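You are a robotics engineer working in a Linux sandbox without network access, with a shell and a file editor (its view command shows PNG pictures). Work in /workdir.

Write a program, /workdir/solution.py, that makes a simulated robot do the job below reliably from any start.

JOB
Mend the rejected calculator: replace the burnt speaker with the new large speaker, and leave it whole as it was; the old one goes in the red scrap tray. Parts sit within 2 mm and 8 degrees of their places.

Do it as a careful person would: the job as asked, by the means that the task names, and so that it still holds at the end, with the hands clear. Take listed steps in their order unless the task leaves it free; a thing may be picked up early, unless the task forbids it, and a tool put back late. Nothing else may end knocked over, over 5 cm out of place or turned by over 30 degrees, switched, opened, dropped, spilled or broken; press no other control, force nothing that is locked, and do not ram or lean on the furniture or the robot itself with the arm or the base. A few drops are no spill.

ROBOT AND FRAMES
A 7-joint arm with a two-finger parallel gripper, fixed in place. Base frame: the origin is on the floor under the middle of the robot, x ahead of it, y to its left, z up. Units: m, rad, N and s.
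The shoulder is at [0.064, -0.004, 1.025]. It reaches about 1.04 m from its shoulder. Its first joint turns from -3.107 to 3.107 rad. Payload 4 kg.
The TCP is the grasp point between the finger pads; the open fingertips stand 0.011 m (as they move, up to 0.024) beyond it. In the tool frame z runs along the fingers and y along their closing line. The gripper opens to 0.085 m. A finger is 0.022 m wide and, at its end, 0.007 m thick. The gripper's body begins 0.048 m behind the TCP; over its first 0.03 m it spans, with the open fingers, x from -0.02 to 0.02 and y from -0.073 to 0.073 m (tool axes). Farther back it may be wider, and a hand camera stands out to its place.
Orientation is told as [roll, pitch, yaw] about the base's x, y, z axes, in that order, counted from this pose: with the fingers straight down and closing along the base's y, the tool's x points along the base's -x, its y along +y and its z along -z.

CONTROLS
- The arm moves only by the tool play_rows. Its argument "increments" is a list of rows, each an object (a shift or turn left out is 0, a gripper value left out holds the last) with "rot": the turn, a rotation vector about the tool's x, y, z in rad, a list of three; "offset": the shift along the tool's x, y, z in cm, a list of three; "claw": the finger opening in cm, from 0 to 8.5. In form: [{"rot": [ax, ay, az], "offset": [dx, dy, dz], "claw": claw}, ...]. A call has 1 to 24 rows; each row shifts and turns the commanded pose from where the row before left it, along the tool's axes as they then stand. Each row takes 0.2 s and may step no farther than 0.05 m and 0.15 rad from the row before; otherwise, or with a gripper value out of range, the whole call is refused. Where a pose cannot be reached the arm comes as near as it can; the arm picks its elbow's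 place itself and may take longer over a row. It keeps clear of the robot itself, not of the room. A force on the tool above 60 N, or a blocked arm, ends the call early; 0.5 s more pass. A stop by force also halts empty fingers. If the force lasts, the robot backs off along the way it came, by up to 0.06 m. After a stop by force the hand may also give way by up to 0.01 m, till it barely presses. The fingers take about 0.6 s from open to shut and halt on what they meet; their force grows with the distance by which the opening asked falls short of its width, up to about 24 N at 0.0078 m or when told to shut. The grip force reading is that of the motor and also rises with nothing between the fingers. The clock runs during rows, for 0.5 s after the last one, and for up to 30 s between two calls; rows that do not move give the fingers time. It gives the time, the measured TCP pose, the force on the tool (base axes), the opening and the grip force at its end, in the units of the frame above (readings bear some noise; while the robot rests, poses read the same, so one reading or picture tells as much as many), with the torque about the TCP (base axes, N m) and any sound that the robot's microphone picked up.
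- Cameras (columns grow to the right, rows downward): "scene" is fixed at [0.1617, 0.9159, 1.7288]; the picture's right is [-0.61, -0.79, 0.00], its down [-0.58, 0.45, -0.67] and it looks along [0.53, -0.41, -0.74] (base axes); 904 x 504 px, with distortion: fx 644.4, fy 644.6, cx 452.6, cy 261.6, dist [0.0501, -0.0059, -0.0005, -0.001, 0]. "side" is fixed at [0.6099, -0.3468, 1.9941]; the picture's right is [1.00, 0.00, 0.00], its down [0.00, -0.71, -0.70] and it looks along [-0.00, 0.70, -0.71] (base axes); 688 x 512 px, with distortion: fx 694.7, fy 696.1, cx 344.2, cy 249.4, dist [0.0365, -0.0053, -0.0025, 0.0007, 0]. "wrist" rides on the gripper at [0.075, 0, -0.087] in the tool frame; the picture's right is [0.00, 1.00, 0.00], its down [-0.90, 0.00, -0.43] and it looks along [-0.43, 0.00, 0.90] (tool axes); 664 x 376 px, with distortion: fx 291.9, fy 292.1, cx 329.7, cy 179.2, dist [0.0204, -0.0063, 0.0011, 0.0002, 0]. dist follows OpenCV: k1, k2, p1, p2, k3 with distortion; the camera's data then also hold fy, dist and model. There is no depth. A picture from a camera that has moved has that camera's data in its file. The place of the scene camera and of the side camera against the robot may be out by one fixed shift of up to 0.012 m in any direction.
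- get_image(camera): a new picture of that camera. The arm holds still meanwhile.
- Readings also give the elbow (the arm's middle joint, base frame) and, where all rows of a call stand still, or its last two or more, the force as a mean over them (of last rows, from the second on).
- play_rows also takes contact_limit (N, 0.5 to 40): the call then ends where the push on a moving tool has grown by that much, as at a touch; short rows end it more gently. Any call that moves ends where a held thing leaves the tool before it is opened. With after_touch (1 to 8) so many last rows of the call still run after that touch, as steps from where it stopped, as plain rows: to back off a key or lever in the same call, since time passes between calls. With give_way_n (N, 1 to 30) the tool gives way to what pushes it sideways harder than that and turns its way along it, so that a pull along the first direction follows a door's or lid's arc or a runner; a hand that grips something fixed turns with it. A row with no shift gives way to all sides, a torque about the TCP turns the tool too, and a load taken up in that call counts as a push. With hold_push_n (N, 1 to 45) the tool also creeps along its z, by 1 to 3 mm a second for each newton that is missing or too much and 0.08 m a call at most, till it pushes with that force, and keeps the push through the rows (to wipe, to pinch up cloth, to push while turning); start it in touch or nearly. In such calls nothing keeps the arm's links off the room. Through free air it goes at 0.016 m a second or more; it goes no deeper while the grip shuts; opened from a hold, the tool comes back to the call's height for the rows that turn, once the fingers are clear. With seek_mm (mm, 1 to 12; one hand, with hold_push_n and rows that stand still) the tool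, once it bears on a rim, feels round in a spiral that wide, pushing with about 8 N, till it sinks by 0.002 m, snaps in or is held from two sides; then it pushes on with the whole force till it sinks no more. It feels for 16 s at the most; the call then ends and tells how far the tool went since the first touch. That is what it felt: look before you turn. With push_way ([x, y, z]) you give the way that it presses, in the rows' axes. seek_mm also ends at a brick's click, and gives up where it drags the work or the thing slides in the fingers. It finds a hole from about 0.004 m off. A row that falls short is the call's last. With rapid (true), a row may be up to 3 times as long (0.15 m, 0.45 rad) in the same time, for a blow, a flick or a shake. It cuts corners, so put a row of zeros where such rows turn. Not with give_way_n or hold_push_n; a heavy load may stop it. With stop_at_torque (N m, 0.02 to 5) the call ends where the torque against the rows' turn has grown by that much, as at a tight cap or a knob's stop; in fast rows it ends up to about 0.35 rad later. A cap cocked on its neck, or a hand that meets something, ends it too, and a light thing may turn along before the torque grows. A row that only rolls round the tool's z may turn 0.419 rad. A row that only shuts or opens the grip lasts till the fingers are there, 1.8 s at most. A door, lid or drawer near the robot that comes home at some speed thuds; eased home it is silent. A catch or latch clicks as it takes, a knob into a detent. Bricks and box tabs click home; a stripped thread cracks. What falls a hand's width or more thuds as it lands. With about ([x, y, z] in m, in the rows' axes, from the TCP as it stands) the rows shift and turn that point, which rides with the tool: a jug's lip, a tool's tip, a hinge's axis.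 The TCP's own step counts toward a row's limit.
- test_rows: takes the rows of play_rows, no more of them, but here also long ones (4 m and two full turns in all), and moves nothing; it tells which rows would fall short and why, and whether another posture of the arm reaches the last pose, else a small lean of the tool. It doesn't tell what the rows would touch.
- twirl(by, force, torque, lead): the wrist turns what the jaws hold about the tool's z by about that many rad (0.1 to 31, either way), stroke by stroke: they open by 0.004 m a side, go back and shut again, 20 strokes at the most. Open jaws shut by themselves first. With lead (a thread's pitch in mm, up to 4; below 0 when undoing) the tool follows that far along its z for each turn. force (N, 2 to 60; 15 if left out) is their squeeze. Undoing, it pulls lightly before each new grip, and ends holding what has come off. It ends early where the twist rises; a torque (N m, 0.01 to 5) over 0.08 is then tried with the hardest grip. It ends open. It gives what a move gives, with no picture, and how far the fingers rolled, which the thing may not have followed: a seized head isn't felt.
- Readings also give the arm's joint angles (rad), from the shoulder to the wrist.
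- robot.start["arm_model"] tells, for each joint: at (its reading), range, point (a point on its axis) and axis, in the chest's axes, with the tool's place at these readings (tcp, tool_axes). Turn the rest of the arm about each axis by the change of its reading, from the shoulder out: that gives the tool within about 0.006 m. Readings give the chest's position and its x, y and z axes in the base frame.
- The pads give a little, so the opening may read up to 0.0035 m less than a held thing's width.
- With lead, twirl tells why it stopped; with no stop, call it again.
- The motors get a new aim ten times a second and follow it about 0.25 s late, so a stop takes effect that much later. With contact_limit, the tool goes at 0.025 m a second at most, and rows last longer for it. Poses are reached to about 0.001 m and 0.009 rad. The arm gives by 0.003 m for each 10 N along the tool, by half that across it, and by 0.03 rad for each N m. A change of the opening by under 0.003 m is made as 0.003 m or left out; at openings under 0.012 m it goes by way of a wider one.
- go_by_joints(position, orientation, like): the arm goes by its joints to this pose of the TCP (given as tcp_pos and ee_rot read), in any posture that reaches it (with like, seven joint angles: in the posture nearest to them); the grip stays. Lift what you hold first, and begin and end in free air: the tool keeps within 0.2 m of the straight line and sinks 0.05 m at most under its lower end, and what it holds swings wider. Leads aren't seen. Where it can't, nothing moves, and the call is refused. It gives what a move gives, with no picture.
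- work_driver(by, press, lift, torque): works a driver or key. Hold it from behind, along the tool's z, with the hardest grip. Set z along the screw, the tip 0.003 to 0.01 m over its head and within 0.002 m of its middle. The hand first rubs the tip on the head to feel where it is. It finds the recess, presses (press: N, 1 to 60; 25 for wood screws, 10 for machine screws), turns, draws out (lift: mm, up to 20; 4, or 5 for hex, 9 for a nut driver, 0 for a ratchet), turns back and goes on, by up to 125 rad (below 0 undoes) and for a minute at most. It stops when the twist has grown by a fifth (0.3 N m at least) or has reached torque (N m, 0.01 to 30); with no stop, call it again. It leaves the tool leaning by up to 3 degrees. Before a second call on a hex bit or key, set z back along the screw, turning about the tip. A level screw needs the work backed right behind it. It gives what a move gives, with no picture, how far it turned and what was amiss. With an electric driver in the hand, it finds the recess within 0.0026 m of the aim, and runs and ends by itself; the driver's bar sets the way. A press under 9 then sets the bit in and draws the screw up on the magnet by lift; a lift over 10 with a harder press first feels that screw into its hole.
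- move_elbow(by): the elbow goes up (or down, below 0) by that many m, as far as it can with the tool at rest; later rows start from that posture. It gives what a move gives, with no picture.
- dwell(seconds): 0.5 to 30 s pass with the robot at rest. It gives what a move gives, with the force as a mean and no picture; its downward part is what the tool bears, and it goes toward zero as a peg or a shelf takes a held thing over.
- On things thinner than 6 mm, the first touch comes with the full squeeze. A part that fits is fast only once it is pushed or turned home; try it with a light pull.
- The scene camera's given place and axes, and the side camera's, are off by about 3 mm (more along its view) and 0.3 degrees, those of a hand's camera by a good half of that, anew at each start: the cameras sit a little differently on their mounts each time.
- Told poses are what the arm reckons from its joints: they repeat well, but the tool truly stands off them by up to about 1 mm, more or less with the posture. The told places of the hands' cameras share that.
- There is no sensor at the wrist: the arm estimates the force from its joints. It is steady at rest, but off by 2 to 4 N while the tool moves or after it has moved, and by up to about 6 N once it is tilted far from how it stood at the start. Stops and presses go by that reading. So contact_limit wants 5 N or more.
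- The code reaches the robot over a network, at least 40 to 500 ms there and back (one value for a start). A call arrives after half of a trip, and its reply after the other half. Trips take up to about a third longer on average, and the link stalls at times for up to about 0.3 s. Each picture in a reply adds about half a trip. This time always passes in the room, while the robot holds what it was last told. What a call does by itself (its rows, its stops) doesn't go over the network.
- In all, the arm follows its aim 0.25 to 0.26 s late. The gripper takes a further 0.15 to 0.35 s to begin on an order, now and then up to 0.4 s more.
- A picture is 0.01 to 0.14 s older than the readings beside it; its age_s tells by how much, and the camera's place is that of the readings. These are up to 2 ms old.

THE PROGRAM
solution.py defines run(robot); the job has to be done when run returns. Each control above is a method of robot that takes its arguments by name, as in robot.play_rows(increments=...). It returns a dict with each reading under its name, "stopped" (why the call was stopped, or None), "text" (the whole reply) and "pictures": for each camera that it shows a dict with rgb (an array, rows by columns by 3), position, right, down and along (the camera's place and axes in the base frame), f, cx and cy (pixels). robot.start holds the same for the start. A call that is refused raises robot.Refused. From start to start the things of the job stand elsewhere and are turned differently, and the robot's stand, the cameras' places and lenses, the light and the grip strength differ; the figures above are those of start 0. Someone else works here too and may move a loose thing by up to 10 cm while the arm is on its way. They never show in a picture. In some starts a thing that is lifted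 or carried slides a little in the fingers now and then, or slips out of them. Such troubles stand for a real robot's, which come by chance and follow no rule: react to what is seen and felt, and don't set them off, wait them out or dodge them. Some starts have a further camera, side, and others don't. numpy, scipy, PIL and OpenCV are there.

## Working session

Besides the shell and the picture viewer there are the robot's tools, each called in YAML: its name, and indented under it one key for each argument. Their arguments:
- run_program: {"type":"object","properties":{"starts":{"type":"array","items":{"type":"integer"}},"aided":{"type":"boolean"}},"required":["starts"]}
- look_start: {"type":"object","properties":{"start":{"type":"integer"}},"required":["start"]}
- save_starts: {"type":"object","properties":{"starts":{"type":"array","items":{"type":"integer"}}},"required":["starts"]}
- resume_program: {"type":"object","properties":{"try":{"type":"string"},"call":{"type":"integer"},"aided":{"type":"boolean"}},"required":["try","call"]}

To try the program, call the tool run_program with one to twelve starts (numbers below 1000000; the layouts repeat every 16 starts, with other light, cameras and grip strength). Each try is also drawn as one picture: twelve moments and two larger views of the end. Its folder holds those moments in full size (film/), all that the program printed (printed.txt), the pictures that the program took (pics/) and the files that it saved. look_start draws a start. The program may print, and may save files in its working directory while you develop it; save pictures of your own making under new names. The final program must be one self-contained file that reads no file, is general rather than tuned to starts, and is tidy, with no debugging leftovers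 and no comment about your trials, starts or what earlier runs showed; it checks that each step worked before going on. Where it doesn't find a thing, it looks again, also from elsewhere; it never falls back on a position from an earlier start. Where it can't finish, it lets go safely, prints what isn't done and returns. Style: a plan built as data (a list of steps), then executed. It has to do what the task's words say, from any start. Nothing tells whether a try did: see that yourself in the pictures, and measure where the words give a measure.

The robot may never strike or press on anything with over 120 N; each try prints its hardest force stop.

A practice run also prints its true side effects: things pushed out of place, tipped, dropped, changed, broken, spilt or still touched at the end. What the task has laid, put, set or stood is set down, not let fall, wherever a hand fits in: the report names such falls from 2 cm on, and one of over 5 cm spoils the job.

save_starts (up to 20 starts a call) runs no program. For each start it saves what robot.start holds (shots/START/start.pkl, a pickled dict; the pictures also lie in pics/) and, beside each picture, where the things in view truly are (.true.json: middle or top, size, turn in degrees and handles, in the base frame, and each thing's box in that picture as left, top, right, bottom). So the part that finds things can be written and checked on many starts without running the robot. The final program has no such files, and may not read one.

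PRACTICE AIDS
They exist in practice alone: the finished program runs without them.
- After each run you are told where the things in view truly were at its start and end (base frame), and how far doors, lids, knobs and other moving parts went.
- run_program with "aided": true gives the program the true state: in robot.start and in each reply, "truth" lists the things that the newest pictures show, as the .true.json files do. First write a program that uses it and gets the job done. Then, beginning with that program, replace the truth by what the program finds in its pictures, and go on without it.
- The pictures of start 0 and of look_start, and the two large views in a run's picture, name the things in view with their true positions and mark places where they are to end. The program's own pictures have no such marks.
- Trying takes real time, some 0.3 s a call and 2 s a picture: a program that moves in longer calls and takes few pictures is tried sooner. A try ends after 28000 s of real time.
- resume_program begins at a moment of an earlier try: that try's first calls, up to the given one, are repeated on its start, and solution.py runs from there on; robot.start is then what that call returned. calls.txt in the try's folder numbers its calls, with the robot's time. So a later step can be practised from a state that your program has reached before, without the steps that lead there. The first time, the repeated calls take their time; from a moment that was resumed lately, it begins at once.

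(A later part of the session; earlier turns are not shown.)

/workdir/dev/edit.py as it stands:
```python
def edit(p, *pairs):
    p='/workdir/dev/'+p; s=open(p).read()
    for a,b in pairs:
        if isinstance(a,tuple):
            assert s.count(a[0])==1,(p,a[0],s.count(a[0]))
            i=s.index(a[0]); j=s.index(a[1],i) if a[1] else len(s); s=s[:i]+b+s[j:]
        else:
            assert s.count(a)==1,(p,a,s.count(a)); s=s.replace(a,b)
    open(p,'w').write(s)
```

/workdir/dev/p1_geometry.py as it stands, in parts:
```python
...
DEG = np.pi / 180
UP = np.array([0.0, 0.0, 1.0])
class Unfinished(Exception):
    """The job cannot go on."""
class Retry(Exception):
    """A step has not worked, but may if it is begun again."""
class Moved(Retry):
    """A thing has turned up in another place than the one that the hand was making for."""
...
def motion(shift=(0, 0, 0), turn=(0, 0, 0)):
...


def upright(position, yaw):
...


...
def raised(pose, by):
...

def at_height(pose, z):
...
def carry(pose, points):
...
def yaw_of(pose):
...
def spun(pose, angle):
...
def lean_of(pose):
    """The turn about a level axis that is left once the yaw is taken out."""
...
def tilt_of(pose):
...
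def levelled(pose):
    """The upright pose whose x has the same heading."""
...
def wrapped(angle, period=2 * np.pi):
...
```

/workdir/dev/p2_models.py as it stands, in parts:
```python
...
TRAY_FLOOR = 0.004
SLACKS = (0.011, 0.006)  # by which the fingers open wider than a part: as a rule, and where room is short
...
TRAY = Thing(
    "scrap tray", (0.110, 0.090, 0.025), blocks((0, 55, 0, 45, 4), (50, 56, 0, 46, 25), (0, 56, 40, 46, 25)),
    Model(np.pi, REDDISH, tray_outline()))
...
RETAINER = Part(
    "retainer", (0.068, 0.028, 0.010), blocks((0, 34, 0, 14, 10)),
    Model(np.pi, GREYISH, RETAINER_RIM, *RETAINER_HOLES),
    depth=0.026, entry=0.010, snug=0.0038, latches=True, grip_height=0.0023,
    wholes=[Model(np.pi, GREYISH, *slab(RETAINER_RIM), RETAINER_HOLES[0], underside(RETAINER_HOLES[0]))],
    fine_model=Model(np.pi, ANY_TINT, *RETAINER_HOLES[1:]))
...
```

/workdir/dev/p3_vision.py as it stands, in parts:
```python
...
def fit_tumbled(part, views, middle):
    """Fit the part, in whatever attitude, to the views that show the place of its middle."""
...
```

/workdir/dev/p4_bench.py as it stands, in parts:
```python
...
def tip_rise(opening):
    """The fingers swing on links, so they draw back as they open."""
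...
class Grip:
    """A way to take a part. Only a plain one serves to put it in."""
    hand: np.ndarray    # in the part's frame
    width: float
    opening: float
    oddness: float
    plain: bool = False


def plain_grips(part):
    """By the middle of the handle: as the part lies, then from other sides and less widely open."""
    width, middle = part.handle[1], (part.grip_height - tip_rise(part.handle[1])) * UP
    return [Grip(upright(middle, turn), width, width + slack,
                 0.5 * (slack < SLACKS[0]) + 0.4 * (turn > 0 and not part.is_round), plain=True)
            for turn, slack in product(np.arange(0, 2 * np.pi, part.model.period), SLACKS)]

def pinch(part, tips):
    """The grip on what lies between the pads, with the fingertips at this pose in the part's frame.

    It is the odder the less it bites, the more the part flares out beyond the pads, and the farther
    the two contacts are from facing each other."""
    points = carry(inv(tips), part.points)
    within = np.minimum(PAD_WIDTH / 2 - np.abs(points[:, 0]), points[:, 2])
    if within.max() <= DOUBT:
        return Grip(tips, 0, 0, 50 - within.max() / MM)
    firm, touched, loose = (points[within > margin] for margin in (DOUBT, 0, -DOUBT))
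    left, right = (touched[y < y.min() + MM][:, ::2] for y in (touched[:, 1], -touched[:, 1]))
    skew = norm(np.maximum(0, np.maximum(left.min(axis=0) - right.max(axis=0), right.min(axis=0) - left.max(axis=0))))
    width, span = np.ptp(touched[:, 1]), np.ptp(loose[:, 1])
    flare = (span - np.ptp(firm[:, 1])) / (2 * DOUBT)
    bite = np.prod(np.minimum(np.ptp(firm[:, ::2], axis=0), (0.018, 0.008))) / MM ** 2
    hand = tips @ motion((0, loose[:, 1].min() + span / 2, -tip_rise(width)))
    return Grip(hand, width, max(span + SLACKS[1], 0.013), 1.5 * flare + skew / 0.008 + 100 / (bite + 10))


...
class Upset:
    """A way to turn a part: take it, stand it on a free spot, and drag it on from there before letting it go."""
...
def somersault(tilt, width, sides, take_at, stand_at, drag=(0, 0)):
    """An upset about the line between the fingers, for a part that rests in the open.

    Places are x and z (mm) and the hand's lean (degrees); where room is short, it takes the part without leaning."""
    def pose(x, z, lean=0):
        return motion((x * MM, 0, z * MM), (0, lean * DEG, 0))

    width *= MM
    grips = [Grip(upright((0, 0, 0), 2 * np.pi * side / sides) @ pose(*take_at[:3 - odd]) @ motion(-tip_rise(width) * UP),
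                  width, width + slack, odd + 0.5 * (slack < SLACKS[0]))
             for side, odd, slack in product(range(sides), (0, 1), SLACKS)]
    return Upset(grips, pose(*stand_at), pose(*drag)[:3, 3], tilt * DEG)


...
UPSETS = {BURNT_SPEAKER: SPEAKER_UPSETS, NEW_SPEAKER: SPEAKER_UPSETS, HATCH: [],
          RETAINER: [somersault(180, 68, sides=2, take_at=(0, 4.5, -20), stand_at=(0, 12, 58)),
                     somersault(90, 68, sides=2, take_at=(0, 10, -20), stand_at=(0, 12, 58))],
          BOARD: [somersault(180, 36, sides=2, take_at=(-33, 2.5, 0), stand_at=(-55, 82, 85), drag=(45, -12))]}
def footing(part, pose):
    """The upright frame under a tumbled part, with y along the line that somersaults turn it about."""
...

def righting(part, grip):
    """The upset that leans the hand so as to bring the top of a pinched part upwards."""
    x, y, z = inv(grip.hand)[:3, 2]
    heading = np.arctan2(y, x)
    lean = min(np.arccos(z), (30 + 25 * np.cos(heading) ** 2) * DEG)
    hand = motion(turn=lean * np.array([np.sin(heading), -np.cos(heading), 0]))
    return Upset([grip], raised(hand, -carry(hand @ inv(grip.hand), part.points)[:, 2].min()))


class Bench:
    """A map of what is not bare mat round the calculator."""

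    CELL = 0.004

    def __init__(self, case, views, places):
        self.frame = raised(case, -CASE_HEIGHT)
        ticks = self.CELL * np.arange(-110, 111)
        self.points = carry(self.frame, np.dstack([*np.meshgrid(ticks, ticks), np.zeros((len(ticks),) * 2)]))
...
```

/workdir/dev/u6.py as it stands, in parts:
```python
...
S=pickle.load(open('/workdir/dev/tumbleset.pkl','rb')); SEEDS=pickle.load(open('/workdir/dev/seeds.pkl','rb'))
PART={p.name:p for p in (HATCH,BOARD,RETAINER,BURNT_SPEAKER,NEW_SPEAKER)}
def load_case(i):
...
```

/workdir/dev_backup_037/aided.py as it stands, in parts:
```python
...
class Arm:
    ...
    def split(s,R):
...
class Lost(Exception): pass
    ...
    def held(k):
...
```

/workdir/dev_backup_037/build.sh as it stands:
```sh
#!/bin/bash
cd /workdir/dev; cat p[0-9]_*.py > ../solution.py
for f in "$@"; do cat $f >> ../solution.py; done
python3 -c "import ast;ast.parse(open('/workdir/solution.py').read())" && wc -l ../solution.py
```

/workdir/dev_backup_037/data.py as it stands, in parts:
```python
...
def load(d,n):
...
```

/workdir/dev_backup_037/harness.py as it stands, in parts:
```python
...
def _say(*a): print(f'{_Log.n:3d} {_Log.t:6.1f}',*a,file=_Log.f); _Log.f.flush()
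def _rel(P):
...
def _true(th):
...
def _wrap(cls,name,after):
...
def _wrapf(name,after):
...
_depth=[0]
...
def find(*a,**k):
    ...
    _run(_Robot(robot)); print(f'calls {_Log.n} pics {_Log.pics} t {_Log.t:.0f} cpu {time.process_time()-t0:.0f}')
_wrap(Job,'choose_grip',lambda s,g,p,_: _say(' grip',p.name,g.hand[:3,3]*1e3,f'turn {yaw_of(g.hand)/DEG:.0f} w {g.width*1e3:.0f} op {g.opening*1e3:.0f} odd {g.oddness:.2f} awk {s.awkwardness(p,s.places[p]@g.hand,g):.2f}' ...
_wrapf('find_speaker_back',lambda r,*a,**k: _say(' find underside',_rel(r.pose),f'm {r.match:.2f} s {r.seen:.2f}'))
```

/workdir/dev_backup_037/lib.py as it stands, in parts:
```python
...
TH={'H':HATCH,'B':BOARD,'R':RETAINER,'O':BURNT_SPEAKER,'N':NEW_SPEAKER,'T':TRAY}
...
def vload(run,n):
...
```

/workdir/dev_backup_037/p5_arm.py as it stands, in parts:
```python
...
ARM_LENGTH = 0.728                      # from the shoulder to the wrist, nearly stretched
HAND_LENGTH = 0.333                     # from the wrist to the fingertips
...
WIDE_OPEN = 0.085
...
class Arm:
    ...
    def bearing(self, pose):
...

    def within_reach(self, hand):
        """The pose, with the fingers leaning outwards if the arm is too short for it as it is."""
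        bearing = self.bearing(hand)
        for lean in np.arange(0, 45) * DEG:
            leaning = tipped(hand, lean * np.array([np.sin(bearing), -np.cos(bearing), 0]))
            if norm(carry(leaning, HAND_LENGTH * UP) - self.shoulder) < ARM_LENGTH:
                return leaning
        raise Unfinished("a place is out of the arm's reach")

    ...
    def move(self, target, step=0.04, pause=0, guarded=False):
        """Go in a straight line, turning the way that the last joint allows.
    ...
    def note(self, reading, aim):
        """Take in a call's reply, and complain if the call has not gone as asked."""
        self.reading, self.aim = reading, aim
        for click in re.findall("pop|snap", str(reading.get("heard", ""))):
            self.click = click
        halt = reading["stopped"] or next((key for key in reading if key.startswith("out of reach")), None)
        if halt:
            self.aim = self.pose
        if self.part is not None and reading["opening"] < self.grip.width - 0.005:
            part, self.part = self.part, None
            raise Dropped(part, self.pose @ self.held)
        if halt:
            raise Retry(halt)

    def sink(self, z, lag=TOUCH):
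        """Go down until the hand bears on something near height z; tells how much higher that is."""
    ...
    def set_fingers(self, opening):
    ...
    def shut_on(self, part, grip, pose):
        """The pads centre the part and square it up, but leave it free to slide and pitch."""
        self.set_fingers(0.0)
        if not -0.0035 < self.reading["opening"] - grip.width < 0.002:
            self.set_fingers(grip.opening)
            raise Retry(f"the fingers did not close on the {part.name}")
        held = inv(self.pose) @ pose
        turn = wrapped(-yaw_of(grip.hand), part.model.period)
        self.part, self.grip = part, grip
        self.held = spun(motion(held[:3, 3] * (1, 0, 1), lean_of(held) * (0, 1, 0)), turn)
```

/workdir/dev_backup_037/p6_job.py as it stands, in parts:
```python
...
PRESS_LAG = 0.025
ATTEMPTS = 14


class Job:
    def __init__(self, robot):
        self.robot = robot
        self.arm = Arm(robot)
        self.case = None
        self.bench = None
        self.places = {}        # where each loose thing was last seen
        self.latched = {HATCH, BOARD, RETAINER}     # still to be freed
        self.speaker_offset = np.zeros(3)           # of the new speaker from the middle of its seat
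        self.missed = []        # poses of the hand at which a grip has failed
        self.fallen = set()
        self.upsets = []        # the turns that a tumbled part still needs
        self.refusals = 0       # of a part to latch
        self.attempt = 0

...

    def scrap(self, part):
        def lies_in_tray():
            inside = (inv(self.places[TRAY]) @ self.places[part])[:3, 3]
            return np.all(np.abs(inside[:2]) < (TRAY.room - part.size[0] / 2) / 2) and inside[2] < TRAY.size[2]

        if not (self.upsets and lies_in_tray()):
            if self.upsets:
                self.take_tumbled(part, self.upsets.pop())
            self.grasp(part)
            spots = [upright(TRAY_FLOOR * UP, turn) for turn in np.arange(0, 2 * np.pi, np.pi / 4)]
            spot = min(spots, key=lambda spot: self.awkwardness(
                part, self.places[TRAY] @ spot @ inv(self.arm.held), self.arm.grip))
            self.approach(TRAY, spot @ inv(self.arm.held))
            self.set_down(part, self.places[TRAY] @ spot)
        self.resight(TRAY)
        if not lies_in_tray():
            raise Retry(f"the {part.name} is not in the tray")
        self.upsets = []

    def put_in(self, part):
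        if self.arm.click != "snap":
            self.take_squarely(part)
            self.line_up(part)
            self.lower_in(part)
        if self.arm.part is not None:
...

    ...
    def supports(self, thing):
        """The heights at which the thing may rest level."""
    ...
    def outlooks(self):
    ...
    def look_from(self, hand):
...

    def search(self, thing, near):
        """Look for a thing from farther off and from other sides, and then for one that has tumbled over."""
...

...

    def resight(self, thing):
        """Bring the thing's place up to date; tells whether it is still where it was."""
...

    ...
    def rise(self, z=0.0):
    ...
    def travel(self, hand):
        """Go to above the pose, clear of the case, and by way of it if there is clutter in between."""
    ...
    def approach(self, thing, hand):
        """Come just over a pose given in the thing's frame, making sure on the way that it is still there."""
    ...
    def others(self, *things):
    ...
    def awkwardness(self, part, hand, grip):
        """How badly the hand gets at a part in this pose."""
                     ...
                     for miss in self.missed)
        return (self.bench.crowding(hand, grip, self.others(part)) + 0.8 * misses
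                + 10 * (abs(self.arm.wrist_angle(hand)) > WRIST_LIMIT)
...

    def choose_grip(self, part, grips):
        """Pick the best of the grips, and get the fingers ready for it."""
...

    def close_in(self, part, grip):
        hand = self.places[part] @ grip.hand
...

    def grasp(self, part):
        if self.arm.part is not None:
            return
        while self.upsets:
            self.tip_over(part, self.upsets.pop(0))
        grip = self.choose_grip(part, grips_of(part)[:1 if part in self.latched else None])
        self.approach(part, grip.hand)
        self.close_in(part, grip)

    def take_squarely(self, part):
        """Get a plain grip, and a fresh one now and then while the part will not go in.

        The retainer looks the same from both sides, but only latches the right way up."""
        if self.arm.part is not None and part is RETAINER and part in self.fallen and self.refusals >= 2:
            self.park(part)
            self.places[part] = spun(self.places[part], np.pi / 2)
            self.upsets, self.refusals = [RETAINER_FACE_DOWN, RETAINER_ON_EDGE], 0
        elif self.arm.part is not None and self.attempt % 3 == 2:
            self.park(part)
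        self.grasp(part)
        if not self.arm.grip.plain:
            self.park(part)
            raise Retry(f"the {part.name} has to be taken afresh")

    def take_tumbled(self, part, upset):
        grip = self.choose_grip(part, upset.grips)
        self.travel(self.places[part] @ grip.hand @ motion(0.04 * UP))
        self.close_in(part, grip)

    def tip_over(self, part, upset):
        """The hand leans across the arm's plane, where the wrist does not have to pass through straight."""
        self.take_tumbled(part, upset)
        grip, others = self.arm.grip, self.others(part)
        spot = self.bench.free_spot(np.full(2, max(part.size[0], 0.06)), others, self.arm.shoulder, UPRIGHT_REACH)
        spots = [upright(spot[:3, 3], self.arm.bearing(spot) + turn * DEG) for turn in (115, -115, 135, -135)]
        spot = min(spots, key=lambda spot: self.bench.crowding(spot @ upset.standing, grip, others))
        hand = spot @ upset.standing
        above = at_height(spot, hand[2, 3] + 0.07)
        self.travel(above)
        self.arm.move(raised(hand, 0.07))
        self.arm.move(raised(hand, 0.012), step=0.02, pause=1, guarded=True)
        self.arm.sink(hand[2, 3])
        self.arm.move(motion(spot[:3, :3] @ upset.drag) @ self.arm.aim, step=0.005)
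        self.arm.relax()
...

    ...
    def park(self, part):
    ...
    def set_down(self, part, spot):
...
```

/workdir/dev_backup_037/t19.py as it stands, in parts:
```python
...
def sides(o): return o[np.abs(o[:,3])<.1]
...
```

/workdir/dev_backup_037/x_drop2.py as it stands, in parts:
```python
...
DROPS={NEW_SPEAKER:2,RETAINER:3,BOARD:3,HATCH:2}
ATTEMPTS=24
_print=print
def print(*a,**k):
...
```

```bash
cd /workdir; python3 - <<'E'
exec(open('/workdir/dev/edit.py').read())
edit('p4_bench.py',
("""    plain: bool = False

""","""    plain: bool = False

    @property
    def least_opening(self):
        \"\"\"Below this the fingers are empty. A pinched part may turn between them, down to its thinnest.\"\"\"
        return self.width - 0.004 if self.plain else 0.0005

"""),
("""def pinch(part, tips):
    \"\"\"The grip on what lies between the pads, with the fingertips at this pose in the part's frame.
""","""def pinch(points, tips):
    \"\"\"The grip on those of a part's points that lie between the pads, with the fingertips at this pose.
"""),
("points = carry(inv(tips), part.points)","points = carry(inv(tips), points)"),
(("def righting(","class Bench:"),'''def righting(grip, points, top):
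    """The upset that leans the hand so as to turn a pinched part's top upwards; it leans farther ahead than aside."""
    x, y, z = top @ grip.hand[:3, :3]
    heading = np.arctan2(y, x)
    lean = min(np.arctan2(np.hypot(x, y), z), (30 + 25 * np.cos(heading) ** 2) * DEG)
    hand = motion(turn=lean * np.array([np.sin(heading), -np.cos(heading), 0]))
    return Upset([grip], raised(hand, -carry(hand @ inv(grip.hand), points)[:, 2].min()))


'''),
("""    grips = [Grip(upright((0, 0, 0), 2 * np.pi * side / sides) @ pose(*take_at[:3 - odd]) @ motion(-tip_rise(width) * UP),
                  width, width + slack, odd + 0.5 * (slack < SLACKS[0]))
""","""    hands = [pose(*place) @ motion(-tip_rise(width) * UP) for place in (take_at, take_at[:2])]
    grips = [Grip(upright((0, 0, 0), 2 * np.pi * side / sides) @ hands[odd], width, width + slack,
                  odd + 0.5 * (slack < SLACKS[0]))
"""),
("somersault(90, 68, sides=2,","somersault(90, 68, sides=1,"))
edit('p5_arm.py',
("""    def within_reach(self, hand):""","""    def overreach(self, hand):
        return max(0.0, norm(carry(hand, HAND_LENGTH * UP) - self.shoulder) - ARM_LENGTH)

    def within_reach(self, hand):"""),
("if norm(carry(leaning, HAND_LENGTH * UP) - self.shoulder) < ARM_LENGTH:","if not self.overreach(leaning):"),
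("""reading["opening"] < self.grip.width - 0.005:""","""reading["opening"] < self.grip.least_opening:"""),
("""        if not -0.0035 < self.reading["opening"] - grip.width < 0.002:""","""        if not grip.least_opening < self.reading["opening"] < (grip.width + 0.002 if grip.plain else grip.opening):"""),
("""        turn = wrapped(-yaw_of(grip.hand), part.model.period)
""",""),
("self.held = spun(motion(held[:3, 3] * (1, 0, 1), lean_of(held) * (0, 1, 0)), turn)","self.held = motion(held[:3, 3] * (1, 0, 1), lean_of(held) * (0, 1, 0))"))
edit('p6_job.py',
("ATTEMPTS = 14\n","AWKWARD = 2.5                                           # the cost of a grip above which a better one is sought\nATTEMPTS = 20\n"),
("        self.upsets = []        # the turns that a tumbled part still needs\n","        self.tumbled = None     # the pose of a part that cannot be taken in the plain way\n"),
(("    def scrap(self, part):","    def put_in("),'''    def scrap(self, part):
        self.grasp(part)
        spots = [upright(TRAY_FLOOR * UP, turn) for turn in np.arange(0, 2 * np.pi, np.pi / 4)]
        spot = min(spots, key=lambda spot: self.awkwardness(
            part, self.places[TRAY] @ spot @ inv(self.arm.held), self.arm.grip))
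        self.approach(TRAY, spot @ inv(self.arm.held))
        self.set_down(part, self.places[TRAY] @ spot)
        self.resight(TRAY)
        inside = (inv(self.places[TRAY]) @ self.places[part])[:3, 3]
        if np.any(np.abs(inside[:2]) > (TRAY.room - part.size[0] / 2) / 2):
            raise Retry(f"the {part.name} is not in the tray")

'''),
(("    def search(self, thing, near):","    def resight("),'''    def around(self, pose, height):
        """Three poses over a place from which the hand camera sees it from different sides."""
        above = upright((*pose[:2, 3], self.case[2, 3] + height), self.arm.bearing(pose))
        return [spun(above, turn * DEG) for turn in (-65, 180, 65)]

    def search(self, thing, near):
        """Look for a thing from farther off and from other sides, and then for one that has tumbled over."""
        if self.arm.part is None:
            self.arm.set_fingers(WIDE_OPEN)
        views, sightings = [], []
        for hand in self.around(near, 0.09) + self.outlooks():
            views.append(self.look_from(hand))
            sightings.append(find(thing.model, views[-1], hand[:2, 3], 0.25, self.supports(thing)))
            if sightings[-1].sure:
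                return sightings[-1]
        if self.bench is not None and thing is not TRAY:
            for view in views:
                view.case = self.case
            hints = [sighting.pose for sighting in sightings if sighting.score > 0.3]
            for sighting in find_tumbled(thing, views, at_height(near, self.bench_top + 0.008)[:3, 3], hints)[:3]:
                self.inspect(thing, sighting.pose)
        raise Unfinished(f"the {thing.name} is nowhere to be seen")

    def inspect(self, part, pose):
        """Look closely at a place from three sides. If the part is there, note how it lies and begin again."""
        self.rise()
        self.arm.set_fingers(WIDE_OPEN)
        views = [self.look_from(hand) for hand in self.around(pose, 0.05)]
        for view in views:
            view.case = self.case
        sighting = fit_tumbled(part, views, pose)
        if sighting.plausible:
            self.tumbled = sighting.pose
            raise Moved(f"the {part.name} lies awkwardly")

'''),
(("    def choose_grip(","    def close_in("),'''    def cost_of(self, part, grip):
        return grip.oddness + self.awkwardness(part, self.places[part] @ grip.hand, grip)

    def best_grip(self, part, grips):
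        return min(grips, key=lambda grip: self.cost_of(part, grip))

    def ready_fingers(self, grip):
        self.rise()
        self.arm.set_fingers(grip.opening)

'''),
("+ 0.8 * misses","+ 1.3 * misses"),
(("    def grasp(self, part):","        grip, others = self.arm.grip"),'''    def grasp(self, part):
        """Take the part in a plain grip, unless the hand has it so already."""
        if self.arm.part is not None:
            if self.arm.grip.plain:
                return
            self.park(part)
        if self.tumbled is not None:
            self.set_right(part)
        grip = self.best_grip(part, plain_grips(part)[:1 if part in self.latched else None])
        if part not in self.latched and (self.cost_of(part, grip) > AWKWARD or tilt_of(self.places[part]) > 30 * DEG):
            self.inspect(part, self.places[part])
        self.ready_fingers(grip)
        self.approach(part, grip.hand)
        self.close_in(part, grip)

    def take_squarely(self, part):
        """Get a plain grip, and a fresh one now and then while the part will not go in.

        The retainer looks the same from both sides, but only latches the right way up."""
        if self.arm.part is not None and part is RETAINER and part in self.fallen and self.refusals >= 2:
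            self.park(part)
            self.places[part], self.refusals = spun(self.places[part], np.pi / 2), 0
            for upset in UPSETS[part]:
                self.tip_over(part, upset)
        elif self.arm.part is not None and self.attempt % 3 == 2:
            self.park(part)
        self.grasp(part)

    def set_right(self, part):
        """Give a tumbled part a somersault if it rests in the open; else pinch it where the hand gets at it."""
        pose, self.tumbled = self.tumbled, None
        self.places[part] = footing(part, pose)
        fitting = [upset for upset in UPSETS[part] if abs(tilt_of(pose) - upset.tilt) < 15 * DEG
                   and self.cost_of(part, self.best_grip(part, upset.grips)) < AWKWARD]
        self.tip_over(part, fitting[0] if fitting else self.plan_pinch(part, inv(self.places[part]) @ pose))

    def plan_pinch(self, part, lying):
        """Search all ways to hold the hand for the best pinch on a part that lies so on its footing."""
        def grip_at(yaw, roll, pitch, x, z):
            return pinch(points, upright(middle, yaw) @ motion(turn=(roll, pitch, 0)) @ motion((x, 0, z)))

        def cost(values):
            grip = grip_at(*values)
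            hand = self.places[part] @ grip.hand
            return self.cost_of(part, grip) + tilt_of(hand) + self.arm.overreach(hand) / 0.01

        points = carry(lying, part.points)
        middle = points.mean(axis=0)
        bounds = np.outer((np.pi, 30 * DEG, 35 * DEG, part.size[0] / 2, 0.02), (-1, 1))
        best = differential_evolution(cost, bounds, "rand1bin", maxiter=60, polish=False, seed=self.attempt)
        return righting(grip_at(*best.x), points, lying[:3, 2])

    def tip_over(self, part, upset):
        """The hand leans across the arm's plane, where the wrist does not have to pass through straight."""
        grip = self.best_grip(part, upset.grips)
        self.ready_fingers(grip)
        self.travel(self.places[part] @ grip.hand @ motion(0.07 * UP))
        self.close_in(part, grip)
'''),
("        grip, others = self.arm.grip, self.others(part)\n","        others = self.others(part)\n"),
("""        self.arm.move(raised(hand, 0.012), step=0.02, pause=1, guarded=True)
        self.arm.sink(hand[2, 3])
""","""        self.arm.move(raised(hand, 0.016), step=0.02, pause=1, guarded=True)
        self.arm.sink(max(hand[2, 3] - 0.01, self.bench_top))
"""))
edit('harness.py',
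(("_wrap(Job,'choose_grip'",None),'''_ci=Job.close_in
def _c(s,p,g):
    _say(' grip',p.name,_rel(s.places[p]@g.hand),f'w {g.width*1e3:.0f} op {g.opening*1e3:.0f} {"plain" if g.plain else "odd"} {g.oddness:.2f} awk {s.awkwardness(p,s.places[p]@g.hand,g):.2f}'); _ci(s,p,g)
Job.close_in=_c
def _tum(r): return f'{_rel(levelled(r.pose))[:-10]} t{tilt_of(r.pose)/DEG:.0f} m {r.match:.2f} s {r.seen:.2f}'
_ft=find_tumbled
def find_tumbled(*a):
    _depth[0]+=1
    try: r=_ft(*a)
    finally: _depth[0]-=1
    _say(' tumbled?',*map(_tum,r[:2])); return r
_wrapf('fit_tumbled',lambda r,p,*a: _depth[0] or _say(' inspect',_tum(r),_true(p)))
'''))
E
cat > dev/u8.py <<'E'
ARGS=sys.argv if 'sys' in dir() else None
import sys
ARG=sys.argv.pop()
exec(open('/workdir/dev/u6.py').read())
class FakeRobot: pass
def fakejob(run,n,part):
    D=vload(run,n)[1]; j=Job.__new__(Job); r=FakeRobot(); r.start=pickle.load(open('/workdir/shots/1/start.pkl','rb'))
    Job.__init__(j,r); j.case=D['case']; TH={**PART,TRAY.name:TRAY}; j.places={TH[k]:p for k,p in D['places'].items()}
    j.bench=Bench(j.case,[vload(run,m)[0] for m in (n-2,n-1,n)],j.places); return j
rel=lambda j,P:(lambda E:f"({E[0,3]*1e3:.0f},{E[1,3]*1e3:.0f},{E[2,3]*1e3:.0f} y{yaw_of(E)/DEG:.0f})")(inv(j.case)@P)
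for i in eval(ARG):
    part,views,D,near,t=load_case(i); j=fakejob(*S[i][:2],part)
    s=fit_tumbled(part,views,motion(t['centre'],(0,0,t['yaw']*DEG)) if t else SEEDS[i][0][0] if i==53 else SEEDS[i][1][0])
    j.places[part]=footing(part,s.pose)
    for j.attempt in range(2):
        t0=time.time(); u=j.plan_pinch(part,inv(j.places[part])@s.pose); g=u.grips[0]; H=j.places[part]@g.hand
        print(i,part.name[:3],rel(j,levelled(s.pose)),f't{tilt_of(s.pose)/DEG:.0f} hand',rel(j,H),'up in hand',np.round(inv(H)[:3,2],1),'top',np.round((inv(H)@s.pose)[:3,2],1),f'w{g.width*1e3:.0f} odd {g.oddness:.1f} awk {j.awkwardness(part,H,g):.1f} {time.time()-t0:.0f}s',flush=True)
E
(python3 dev/u8.py '[2,39,47,52,53,54]' > /tmp/a.txt 2>&1 &  python3 dev/u8.py '[57,58,59,61,68,67]' > /tmp/b.txt 2>&1; wait); cat /tmp/a.txt /tmp/b.txt
```

```text
Traceback (most recent call last):
TypeError: Job.plan_pinch.<locals>.cost() takes 1 positional argument but 9 were given

The above exception was the direct cause of the following exception:

Traceback (most recent call last):
  File "/workdir/dev/u8.py", line 16, in <module>
    t0=time.time(); u=j.plan_pinch(part,inv(j.places[part])@s.pose); g=u.grips[0]; H=j.places[part]@g.hand
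                      ~~~~~~~~~~~~^^^^^^^^^^^^^^^^^^^^^^^^^^^^^^^^^
  File "/workdir/dev/p6_job.py", line 363, in plan_pinch
    best = differential_evolution(cost, bounds, "rand1bin", maxiter=60, polish=False, seed=self.attempt)
RuntimeError: The map-like callable must be of the form f(func, iterable), returning a sequence of numbers the same length as 'iterable'
Traceback (most recent call last):
TypeError: Job.plan_pinch.<locals>.cost() takes 1 positional argument but 9 were given

The above exception was the direct cause of the following exception:

Traceback (most recent call last):
  File "/workdir/dev/u8.py", line 16, in <module>
    t0=time.time(); u=j.plan_pinch(part,inv(j.places[part])@s.pose); g=u.grips[0]; H=j.places[part]@g.hand
                      ~~~~~~~~~~~~^^^^^^^^^^^^^^^^^^^^^^^^^^^^^^^^^
  File "/workdir/dev/p6_job.py", line 363, in plan_pinch
    best = differential_evolution(cost, bounds, "rand1bin", maxiter=60, polish=False, seed=self.attempt)
RuntimeError: The map-like callable must be of the form f(func, iterable), returning a sequence of numbers the same length as 'iterable'
```

```bash
cd /workdir; sed -i 's/bounds, "rand1bin", maxiter=60/bounds, strategy="rand1bin", maxiter=60/' dev/p6_job.py
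(python3 dev/u8.py '[2,39,47,52,53,54]' > /tmp/a.txt 2>&1 &  python3 dev/u8.py '[57,58,59,61,68,67]' > /tmp/b.txt 2>&1; wait); tail -n 14 /tmp/a.txt /tmp/b.txt
```

```text
==> /tmp/a.txt <==
2 new (28,-21,-13 y31) t131 hand (25,-13,-6 y8) up in hand [-0.2 -0.2  1. ] top [ 0.2  0.9 -0.5] w8 odd 1.8 awk 0.0 3s
2 new (28,-21,-13 y31) t131 hand (23,-15,-7 y10) up in hand [-0.2 -0.2  0.9] top [ 0.2  0.9 -0.4] w10 odd 1.6 awk 0.0 3s
39 new (34,-18,-13 y33) t131 hand (29,-11,-6 y28) up in hand [-0.1 -0.2  1. ] top [ 0.1  0.9 -0.5] w8 odd 1.8 awk 0.0 3s
39 new (34,-18,-13 y33) t131 hand (27,-13,-8 y41) up in hand [ 0.3 -0.4  0.9] top [ 0.1  0.9 -0.4] w7 odd 1.4 awk 0.1 3s
47 new (27,-15,-12 y169) t171 hand (13,-4,-17 y-42) up in hand [-0.1 -0.1  1. ] top [-0.1  0.1 -1. ] w32 odd 2.2 awk 0.8 3s
47 new (27,-15,-12 y169) t171 hand (13,-2,-21 y-48) up in hand [-0.2 -0.2  1. ] top [ 0.   0.1 -1. ] w31 odd 2.3 awk 0.3 3s
52 new (-4,4,-13 y135) t130 hand (-2,10,-21 y-110) up in hand [-0. -0.  1.] top [-0.7 -0.  -0.7] w36 odd 0.7 awk 0.2 3s
52 new (-4,4,-13 y135) t130 hand (-6,2,-26 y50) up in hand [ 0.1 -0.   1. ] top [ 0.7  0.3 -0.7] w34 odd 0.7 awk 0.1 3s
53 voi (-2,16,-18 y-180) t49 hand (-15,13,-7 y1) up in hand [-0.3  0.2  0.9] top [-0.2  0.8  0.5] w16 odd 2.0 awk 0.0 3s
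53 voi (-2,16,-18 y-180) t49 hand (28,9,-8 y177) up in hand [-0.3 -0.2  0.9] top [-0.2 -0.8  0.5] w8 odd 1.9 awk 0.3 3s
54 ret (9,-22,-13 y0) t139 hand (11,-12,-11 y-2) up in hand [-0.1 -0.2  1. ] top [ 0.   0.8 -0.6] w14 odd 1.9 awk 0.4 3s
54 ret (9,-22,-13 y0) t139 hand (27,-11,-11 y9) up in hand [ 0.2 -0.2  1. ] top [-0.   0.8 -0.6] w15 odd 2.1 awk 0.0 3s

==> /tmp/b.txt <==
57 new (-106,14,-35 y-122) t13 hand (-109,15,-28 y-15) up in hand [0.1 0.  1. ] top [-0.2 -0.   1. ] w17 odd 1.0 awk 0.0 3s
57 new (-106,14,-35 y-122) t13 hand (-114,14,-38 y-0) up in hand [ 0.1 -0.   1. ] top [-0.2 -0.   1. ] w36 odd 0.8 awk 0.1 3s
58 new (1,-2,-12 y24) t130 hand (1,-0,-17 y123) up in hand [ 0.1 -0.2  1. ] top [-0.7 -0.3 -0.6] w34 odd 0.9 awk 0.2 3s
58 new (1,-2,-12 y24) t130 hand (1,-1,-18 y-48) up in hand [0.  0.1 1. ] top [ 0.7  0.3 -0.7] w35 odd 0.8 awk 0.1 3s
59 new (-30,14,-13 y-83) t129 hand (-22,16,-14 y-95) up in hand [-0.  -0.5  0.9] top [-0.   1.  -0.2] w15 odd 0.9 awk 0.2 3s
59 new (-30,14,-13 y-83) t129 hand (-23,9,-15 y-93) up in hand [ 0.  -0.5  0.9] top [ 0.   1.  -0.2] w15 odd 0.9 awk 0.2 3s
61 new (32,-15,-12 y20) t124 hand (31,-17,-13 y-110) up in hand [-0.1  0.5  0.9] top [ 0.8  0.1 -0.6] w35 odd 1.4 awk 1.5 3s
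61 new (32,-15,-12 y20) t124 hand (29,-18,-11 y-106) up in hand [-0.1  0.5  0.9] top [ 0.8  0.1 -0.6] w33 odd 2.4 awk 1.1 3s
68 new (42,-13,-13 y-57) t60 hand (39,-17,-7 y-111) up in hand [-0.1  0.5  0.9] top [ 0.5 -0.4  0.8] w29 odd 1.5 awk 0.2 3s
68 new (42,-13,-13 y-57) t60 hand (40,-6,-8 y-90) up in hand [-0.   0.5  0.9] top [ 0.3 -0.5  0.8] w30 odd 0.7 awk 0.6 3s
67 new (99,-33,-26 y-63) t44 hand (102,-33,-29 y-4) up in hand [-0.  0.  1.] top [0.7 0.  0.8] w36 odd 0.7 awk 0.0 3s
67 new (99,-33,-26 y-63) t44 hand (99,-33,-33 y-12) up in hand [0. 0. 1.] top [0.7 0.2 0.7] w36 odd 0.7 awk 0.0 3s
```

```bash
cd /workdir; sed -i 's/maxiter=60/maxiter=120/' dev/p6_job.py; sed -i 's/^ATTEMPTS=24/ATTEMPTS=40/' dev/x_drop2.py
cat > dev/dsum2.py <<'E'
import sys,re,glob
sh=lambda s: re.sub(r'\.\d(?=[,) ])|\sl ','',s)
for d in sorted(sum([glob.glob('/workdir/runs/'+a) for a in sys.argv[1:]],[])):
    L=open(d+'/log.txt').read().splitlines(); print(d.split('/')[-1], 'OK' if 'whole again' in open(d+'/printed.txt').read() else 'FAILED'); cur=None
    for l in L+['0 0 STEP']:
        w=l.split()
        if len(w)<3: continue
        if w[2] in('STEP','SAB'):
            if cur and len(cur)>3: print('  ',' '.join(cur)[:330])
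            elif cur: print('  ',cur[0][:3],'easy',end='')
            cur=None
            if w[2]=='SAB': cur=[w[3][:3],sh(l[l.find('TRUE')+4:]) if 'TRUE' in l else '?']; first=True
        elif cur is not None:
            if w[2]=='look' and first: cur.append('v'+w[4]); first=False
            elif w[2]=='inspect':
                m=re.search(r' t(\d+) m (\S+)',l); t=re.search(r'TRUE.* t(\d+)',l); cur.append(f"i{m[1]}/{t and t[1]}:{m[2][2:]}")
            elif w[2]=='EXC' and w[3] not in('Moved',) and not (w[3]=='Dropped' and len(cur)<3): cur.append(f'!{w[0]}'+('DROP' if w[3]=='Dropped' else '_'.join(w[4:8])[-14:]))
            elif w[2]=='grip' and (w[-4]=='odd' or float(w[-1])>0.6): cur.append(f"{'G' if w[-4]=='odd' else 'g'}{w[-7]}({w[-3][:3]},{w[-1][:3]})")
    print()
E
dev/build.sh harness.py x_drop2.py
```

```text
1680 ../solution.py
```

run_program:
  starts: [0,1,2,3,5,8]
  aided: true

```text
start 0: the program ran to its end; ended at 598 s after 362 calls; force stops 0; side effects: none; picture: runs/039_start0/film.png
truly, at the start (base frame, m): large speaker middle [0.501, 0.382, 0.767], turned -126.0 degrees; service hatch middle [0.463, 0.52, 0.804], turned -45.0 degrees; red scrap tray top [0.643, 0.385, 0.764], turned -67.0 degrees; rejected calculator middle [0.463, 0.52, 0.783], turned -45.0 degrees; scrap tray middle [0.643, 0.385, 0.772], turned -67.0 degrees
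truly, at the end (base frame, m): large speaker middle [0.464, 0.521, 0.777], turned -3.0 degrees; speaker retainer middle [0.504, 0.422, 0.787], turned -57.0 degrees; voice board middle [0.247, 0.662, 0.765], turned -135.0 degrees; service hatch middle [0.309, 0.605, 0.768], turned -135.0 degrees; burnt speaker middle [0.645, 0.387, 0.771], turned -68.0 degrees; red scrap tray top [0.643, 0.385, 0.764], turned -67.0 degrees; rejected calculator middle [0.463, 0.52, 0.783], turned -45.0 degrees; red reject bin middle [0.141, 0.849, 0.822], turned -45.0 degrees; desk fan speed dial middle [0.473, 0.908, 0.807], turned to 0.0 degrees (shut 0.0, open 120.0); desk fan vanes middle [0.501, 0.913, 1.025], turned to 0.0 degrees (shut 0.0, open 180.0); marker pen middle [0.643, 0.644, 0.769], turned -39.0 degrees; desk fan middle [0.542, 0.92, 0.959], turned -80.0 degrees; cross screwdriver middle [0.693, 0.693, 0.775], turned -49.0 degrees; scrap tray middle [0.643, 0.385, 0.772], turned -67.0 degrees
truly, parts that move: desk fan vanes turns from 0 (shut) to 180 (open) degrees: 0 at the start, 0 to 0 on the way, 0 at the end; desk fan speed dial turns from 0 (shut) to 120 (open) degrees: 0 at the start, 0 to 0 on the way, 0 at the end; top drawer unit drawer slides from 0 (shut) to 455 (open) mm: 0 at the start, 0 to 0 on the way, 0 at the end; third second small parts cabinet drawer slides from 0 (shut) to 125 (open) mm: 0 at the start, 0 to 0 on the way, 0 at the end; third left small parts cabinet drawer slides from 0 (shut) to 125 (open) mm: 0 at the start, 0 to 0 on the way, 0 at the end
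Stopped, because the retainer is nowhere to be seen. Not done: put the
calls 350 pics 88 t 598 cpu 95

start 1: the program ran to its end; ended at 572 s after 428 calls; force stops 0; side effects: none; picture: runs/039_start1/film.png
truly, at the start (base frame, m): large speaker middle [0.623, 0.212, 0.767], turned -28.0 degrees; service hatch middle [0.534, 0.378, 0.804], turned -45.0 degrees; red scrap tray top [0.718, 0.143, 0.764], turned -72.0 degrees; rejected calculator middle [0.534, 0.378, 0.783], turned -45.0 degrees; red reject bin middle [0.212, 0.707, 0.822], turned -45.0 degrees
truly, at the end (base frame, m): large speaker middle [0.534, 0.378, 0.777], turned -180.0 degrees; service hatch middle [0.534, 0.378, 0.804], turned -45.0 degrees; burnt speaker middle [0.716, 0.143, 0.771], turned -27.0 degrees; red scrap tray top [0.718, 0.143, 0.764], turned -72.0 degrees; rejected calculator middle [0.534, 0.378, 0.783], turned -45.0 degrees; marker pen middle [0.714, 0.502, 0.769], turned -39.0 degrees; hand brush middle [0.771, 0.346, 0.799], turned -42.0 degrees; cross screwdriver middle [0.764, 0.552, 0.775], turned -49.0 degrees; scrap tray middle [0.718, 0.143, 0.772], turned -72.0 degrees; pliers middle [0.816, 0.601, 0.768], turned -37.0 degrees; desk fan vanes middle [0.572, 0.771, 1.025], turned to 0.0 degrees (shut 0.0, open 180.0); desk fan speed dial middle [0.544, 0.766, 0.807], turned to 0.0 degrees (shut 0.0, open 120.0); desk fan middle [0.613, 0.779, 0.959], turned -80.0 degrees
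truly, parts that move: desk fan vanes turns from 0 (shut) to 180 (open) degrees: 0 at the start, 0 to 0 on the way, 0 at the end; desk fan speed dial turns from 0 (shut) to 120 (open) degrees: 0 at the start, 0 to 0 on the way, 0 at the end; top drawer unit drawer slides from 0 (shut) to 455 (open) mm: 0 at the start, 0 to 0 on the way, 0 at the end
The calculator has its new speaker and is whole again; the burnt one i
calls 398 pics 94 t 572 cpu 51

start 2: the program ran to its end; ended at 864 s after 480 calls; force stops 0; side effects: none; picture: runs/039_start2/film.png
truly, at the start (base frame, m): large speaker middle [0.486, 0.338, 0.767], turned 91.0 degrees; service hatch middle [0.428, 0.485, 0.804], turned -45.0 degrees; red scrap tray top [0.597, 0.293, 0.764], turned -54.0 degrees; rejected calculator middle [0.428, 0.485, 0.783], turned -45.0 degrees
truly, at the end (base frame, m): large speaker middle [0.428, 0.484, 0.777], turned 4.0 degrees; speaker retainer middle [0.434, 0.505, 0.783], turned -45.0 degrees; voice board middle [0.212, 0.628, 0.765], turned -135.0 degrees; service hatch middle [0.274, 0.571, 0.768], turned -135.0 degrees; burnt speaker middle [0.595, 0.292, 0.771], turned -54.0 degrees; red scrap tray top [0.597, 0.293, 0.764], turned -54.0 degrees; rejected calculator middle [0.428, 0.485, 0.783], turned -45.0 degrees; marker pen middle [0.61, 0.611, 0.769], turned -39.0 degrees; hand brush middle [0.665, 0.453, 0.799], turned -42.0 degrees; scrap tray middle [0.597, 0.293, 0.772], turned -54.0 degrees; cross screwdriver middle [0.657, 0.658, 0.775], turned -49.0 degrees; pliers middle [0.71, 0.708, 0.768], turned -37.0 degrees; desk fan vanes middle [0.466, 0.878, 1.025], turned to 0.0 degrees (shut 0.0, open 180.0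); desk fan middle [0.506, 0.885, 0.959], turned -80.0 degrees
truly, parts that move: desk fan vanes turns from 0 (shut) to 180 (open) degrees: 0 at the start, 0 to 0 on the way, 0 at the end; desk fan speed dial turns from 0 (shut) to 120 (open) degrees: 0 at the start, 0 to 0 on the way, 0 at the end; top drawer unit drawer slides from 0 (shut) to 455 (open) mm: 0 at the start, 0 to 0 on the way, 0 at the end; third second small parts cabinet drawer slides from 0 (shut) to 125 (open) mm: 0 at the start, 0 to 0 on the way, 0 at the end; third left small parts cabinet drawer slides from 0 (shut) to 125 (open) mm: 0 at the start, 0 to 0 on the way, 0 at the end; bottom left small parts cabinet drawer slides from 0 (shut) to 125 (open) mm: 0 at the start, 0 to 0 on the way, 0 at the end; bottom second small parts cabinet drawer slides from 0 (shut) to 125 (open) mm: 0 at the start, 0 to 0 on the way, 0 at the end; second second small parts cabinet drawer slides from 0 (shut) to 125 (open) mm: 0 at the start, 0 to 0 on the way, 0 at the end
Stopped, because a place is out of the arm's reach. Not done: put the 
calls 468 pics 111 t 864 cpu 200

start 3: the program ran to its end; ended at 840 s after 574 calls; force stops 0; side effects: none; picture: runs/039_start3/film.png
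truly, at the start (base frame, m): large speaker middle [0.562, 0.314, 0.767], turned 135.0 degrees; service hatch middle [0.498, 0.485, 0.804], turned -45.0 degrees; red scrap tray top [0.709, 0.288, 0.764], turned -33.0 degrees; rejected calculator middle [0.498, 0.485, 0.783], turned -45.0 degrees
truly, at the end (base frame, m): large speaker middle [0.499, 0.484, 0.777], turned 7.0 degrees; service hatch middle [0.499, 0.485, 0.804], turned -45.0 degrees; burnt speaker middle [0.707, 0.289, 0.771], turned 56.0 degrees; red scrap tray top [0.709, 0.288, 0.764], turned -33.0 degrees; rejected calculator middle [0.499, 0.485, 0.783], turned -45.0 degrees; marker pen middle [0.679, 0.608, 0.769], turned -39.0 degrees; hand brush middle [0.735, 0.453, 0.799], turned -42.0 degrees; cross screwdriver middle [0.728, 0.658, 0.775], turned -49.0 degrees; scrap tray middle [0.709, 0.288, 0.772], turned -33.0 degrees; pliers middle [0.781, 0.708, 0.768], turned -37.0 degrees; desk fan vanes middle [0.536, 0.878, 1.025], turned to 0.0 degrees (shut 0.0, open 180.0); desk fan speed dial middle [0.508, 0.873, 0.807], turned to 0.0 degrees (shut 0.0, open 120.0); desk fan middle [0.577, 0.885, 0.959], turned -80.0 degrees
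truly, parts that move: desk fan vanes turns from 0 (shut) to 180 (open) degrees: 0 at the start, 0 to 0 on the way, 0 at the end; desk fan speed dial turns from 0 (shut) to 120 (open) degrees: 0 at the start, 0 to 0 on the way, 0 at the end
The calculator has its new speaker and is whole again; the burnt one i
calls 544 pics 112 t 840 cpu 110

start 5: the program ran to its end; ended at 2693 s after 1654 calls; force stops 0; side effects: none; picture: runs/039_start5/film.png
truly, at the start (base frame, m): large speaker middle [0.434, 0.295, 0.767], turned 1.0 degrees; service hatch middle [0.392, 0.449, 0.804], turned -45.0 degrees; red scrap tray top [0.567, 0.235, 0.764], turned -27.0 degrees; red reject bin middle [0.07, 0.778, 0.822], turned -45.0 degrees; rejected calculator middle [0.392, 0.449, 0.783], turned -45.0 degrees
truly, at the end (base frame, m): large speaker middle [0.391, 0.449, 0.777], turned 47.0 degrees; speaker retainer middle [0.459, 0.289, 0.765], turned 45.0 degrees; voice board middle [0.18, 0.588, 0.765], turned -135.0 degrees; service hatch middle [0.24, 0.535, 0.768], turned -135.0 degrees; burnt speaker middle [0.565, 0.231, 0.771], turned -115.0 degrees; red scrap tray top [0.571, 0.233, 0.764], turned -25.0 degrees; scrap tray middle [0.571, 0.233, 0.772], turned -25.0 degrees; rejected calculator middle [0.392, 0.449, 0.783], turned -45.0 degrees; hand brush middle [0.629, 0.417, 0.799], turned -42.0 degrees; marker pen middle [0.573, 0.573, 0.769], turned -39.0 degrees; cross screwdriver middle [0.622, 0.622, 0.775], turned -49.0 degrees
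truly, parts that move: desk fan vanes turns from 0 (shut) to 180 (open) degrees: 0 at the start, 0 to 0 on the way, 0 at the end; desk fan speed dial turns from 0 (shut) to 120 (open) degrees: 0 at the start, 0 to 0 on the way, 0 at the end; top drawer unit drawer slides from 0 (shut) to 455 (open) mm: 0 at the start, 0 to 0 on the way, 0 at the end
Stopped, because every attempt failed. Not done: put the retainer back
calls 1639 pics 318 t 2693 cpu 365

start 8: the program ran to its end; ended at 791 s after 558 calls; force stops 0; side effects: none; picture: runs/039_start8/film.png
truly, at the start (base frame, m): large speaker middle [0.543, 0.316, 0.767], turned -105.0 degrees; service hatch middle [0.428, 0.414, 0.804], turned -45.0 degrees; red scrap tray top [0.62, 0.235, 0.764], turned -26.0 degrees; scrap tray middle [0.62, 0.235, 0.772], turned -26.0 degrees
truly, at the end (base frame, m): large speaker middle [0.427, 0.414, 0.777], turned -134.0 degrees; service hatch middle [0.427, 0.414, 0.804], turned -45.0 degrees; burnt speaker middle [0.621, 0.237, 0.771], turned -26.0 degrees; red scrap tray top [0.62, 0.235, 0.764], turned -26.0 degrees; rejected calculator middle [0.427, 0.414, 0.783], turned -45.0 degrees; marker pen middle [0.608, 0.538, 0.769], turned -39.0 degrees; hand brush middle [0.665, 0.382, 0.799], turned -42.0 degrees; scrap tray middle [0.62, 0.235, 0.772], turned -26.0 degrees; cross screwdriver middle [0.657, 0.587, 0.775], turned -49.0 degrees; pliers middle [0.71, 0.637, 0.768], turned -37.0 degrees; desk fan vanes middle [0.466, 0.807, 1.025], turned to 0.0 degrees (shut 0.0, open 180.0); desk fan speed dial middle [0.437, 0.802, 0.807], turned to 0.0 degrees (shut 0.0, open 120.0); desk fan middle [0.507, 0.814, 0.959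], turned -80.0 degrees
truly, parts that move: desk fan vanes turns from 0 (shut) to 180 (open) degrees: 0 at the start, 0 to 0 on the way, 0 at the end; desk fan speed dial turns from 0 (shut) to 120 (open) degrees: 0 at the start, 0 to 0 on the way, 0 at the end; top drawer unit drawer slides from 0 (shut) to 455 (open) mm: 0 at the start, 0 to 0 on the way, 0 at the end
The calculator has its new speaker and is whole again; the burnt one i
calls 528 pics 109 t 791 cpu 89
```

```bash
cd /workdir; python3 dev/dsum2.py '039*'
```

```text
039_start0 FAILED
   new (114,-79,-39 y-36  t180) v31 i174/180:83 G36(0.0,0.2) i130/130:88 G36(0.0,0.1)
   new easy   ret (38,-16,-9 y-11  t31) v65 i32/31:89 G29(0.6,0.0)
   ret ? v72 i61/None:47 i161/None:42 i98/None:27 !349ner_is_nowhere

039_start1 OK
   new easy   new easy   ret (-36,13,-4 y-12  t16) v45 i16/16:92 G29(0.7,0.0)
   ret ? v52 g28(0.0,0.6)
   ret easy   voi easy   voi easy   voi easy   hat easy   hat easy
039_start2 FAILED
   new easy   new (19,-18,-25 y145  t140) v35 i133/140:76 G31(0.6,0.1) i129/130:89 G35(0.6,0.1) i175/180:78 G36(0.0,0.1) i129/130:90 G36(0.0,0.0)
   ret (-40,15,-7 y-25  t35) v84 i144/35:85 G30(0.6,0.0)
   ret (-9,18,-21 y0  t38) v91 i110/None:51 G12(0.8,0.4) !435ped_in_row_10: i0/None:00 !467a_place_is_out

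039_start3 OK
   new easy   new (32,-12,-26 y-173  t149) v37 i148/149:77 G11(2.7,0.0)
   ret easy   ret (0,6,-20 y-1  t26) v59 i28/26:89 G15(1.7,0.0)
   ret (-0,2,-20 y3  t26) v66 i152/26:85 G29(1.0,0.0) i90/90:75 G68(0.0,0.6)
   voi easy   voi easy   voi easy   hat easy   hat easy
039_start5 FAILED
   new easy   new easy   ret (-38,15,-8 y-20t29) v143 i30/29:90 G30(0.7,0.0) g28(0.0,0.7)
   ret (-0,-4,-18 y-9t25) v150 i156/25:80 G30(0.6,0.0)
   ret (28,-11,-5 y-34t165) v157 g28(0.0,1.8) !582tainer_did_not !618tainer_did_not G68(1.0,0.8) G68(0.0,0.1) i89/90:64 G68(0.0,0.7) !738tainer_did_not !757tainer_did_not G68(1.0,0.8) G68(0.0,0.1) i90/90:70 G68(0.0,0.7) !876tainer_did_not !896tainer_did_not G68(1.0,0.8) G68(0.0,0.1) i90/90:67 G68(0.0,0.7) !1014tainer_did_not !1051t

039_start8 OK
   new easy   new easy   ret (40,-17,-9 y-6  t31) v42 i149/31:78 G29(0.6,0.0) !192pped_in_row_4:
   ret easy   ret (-1,15,-22 y5  t37) v53 i141/37:76 G69(1.0,0.1) !246pped_in_row_3: !251hing_is_in_the !304tainer_did_not !344tainer_did_not
   voi easy   voi (3,20,-19 y-0  t39) v78 i47/39:54 G14(1.5,0.1)
   voi easy   hat easy   hat easy
```

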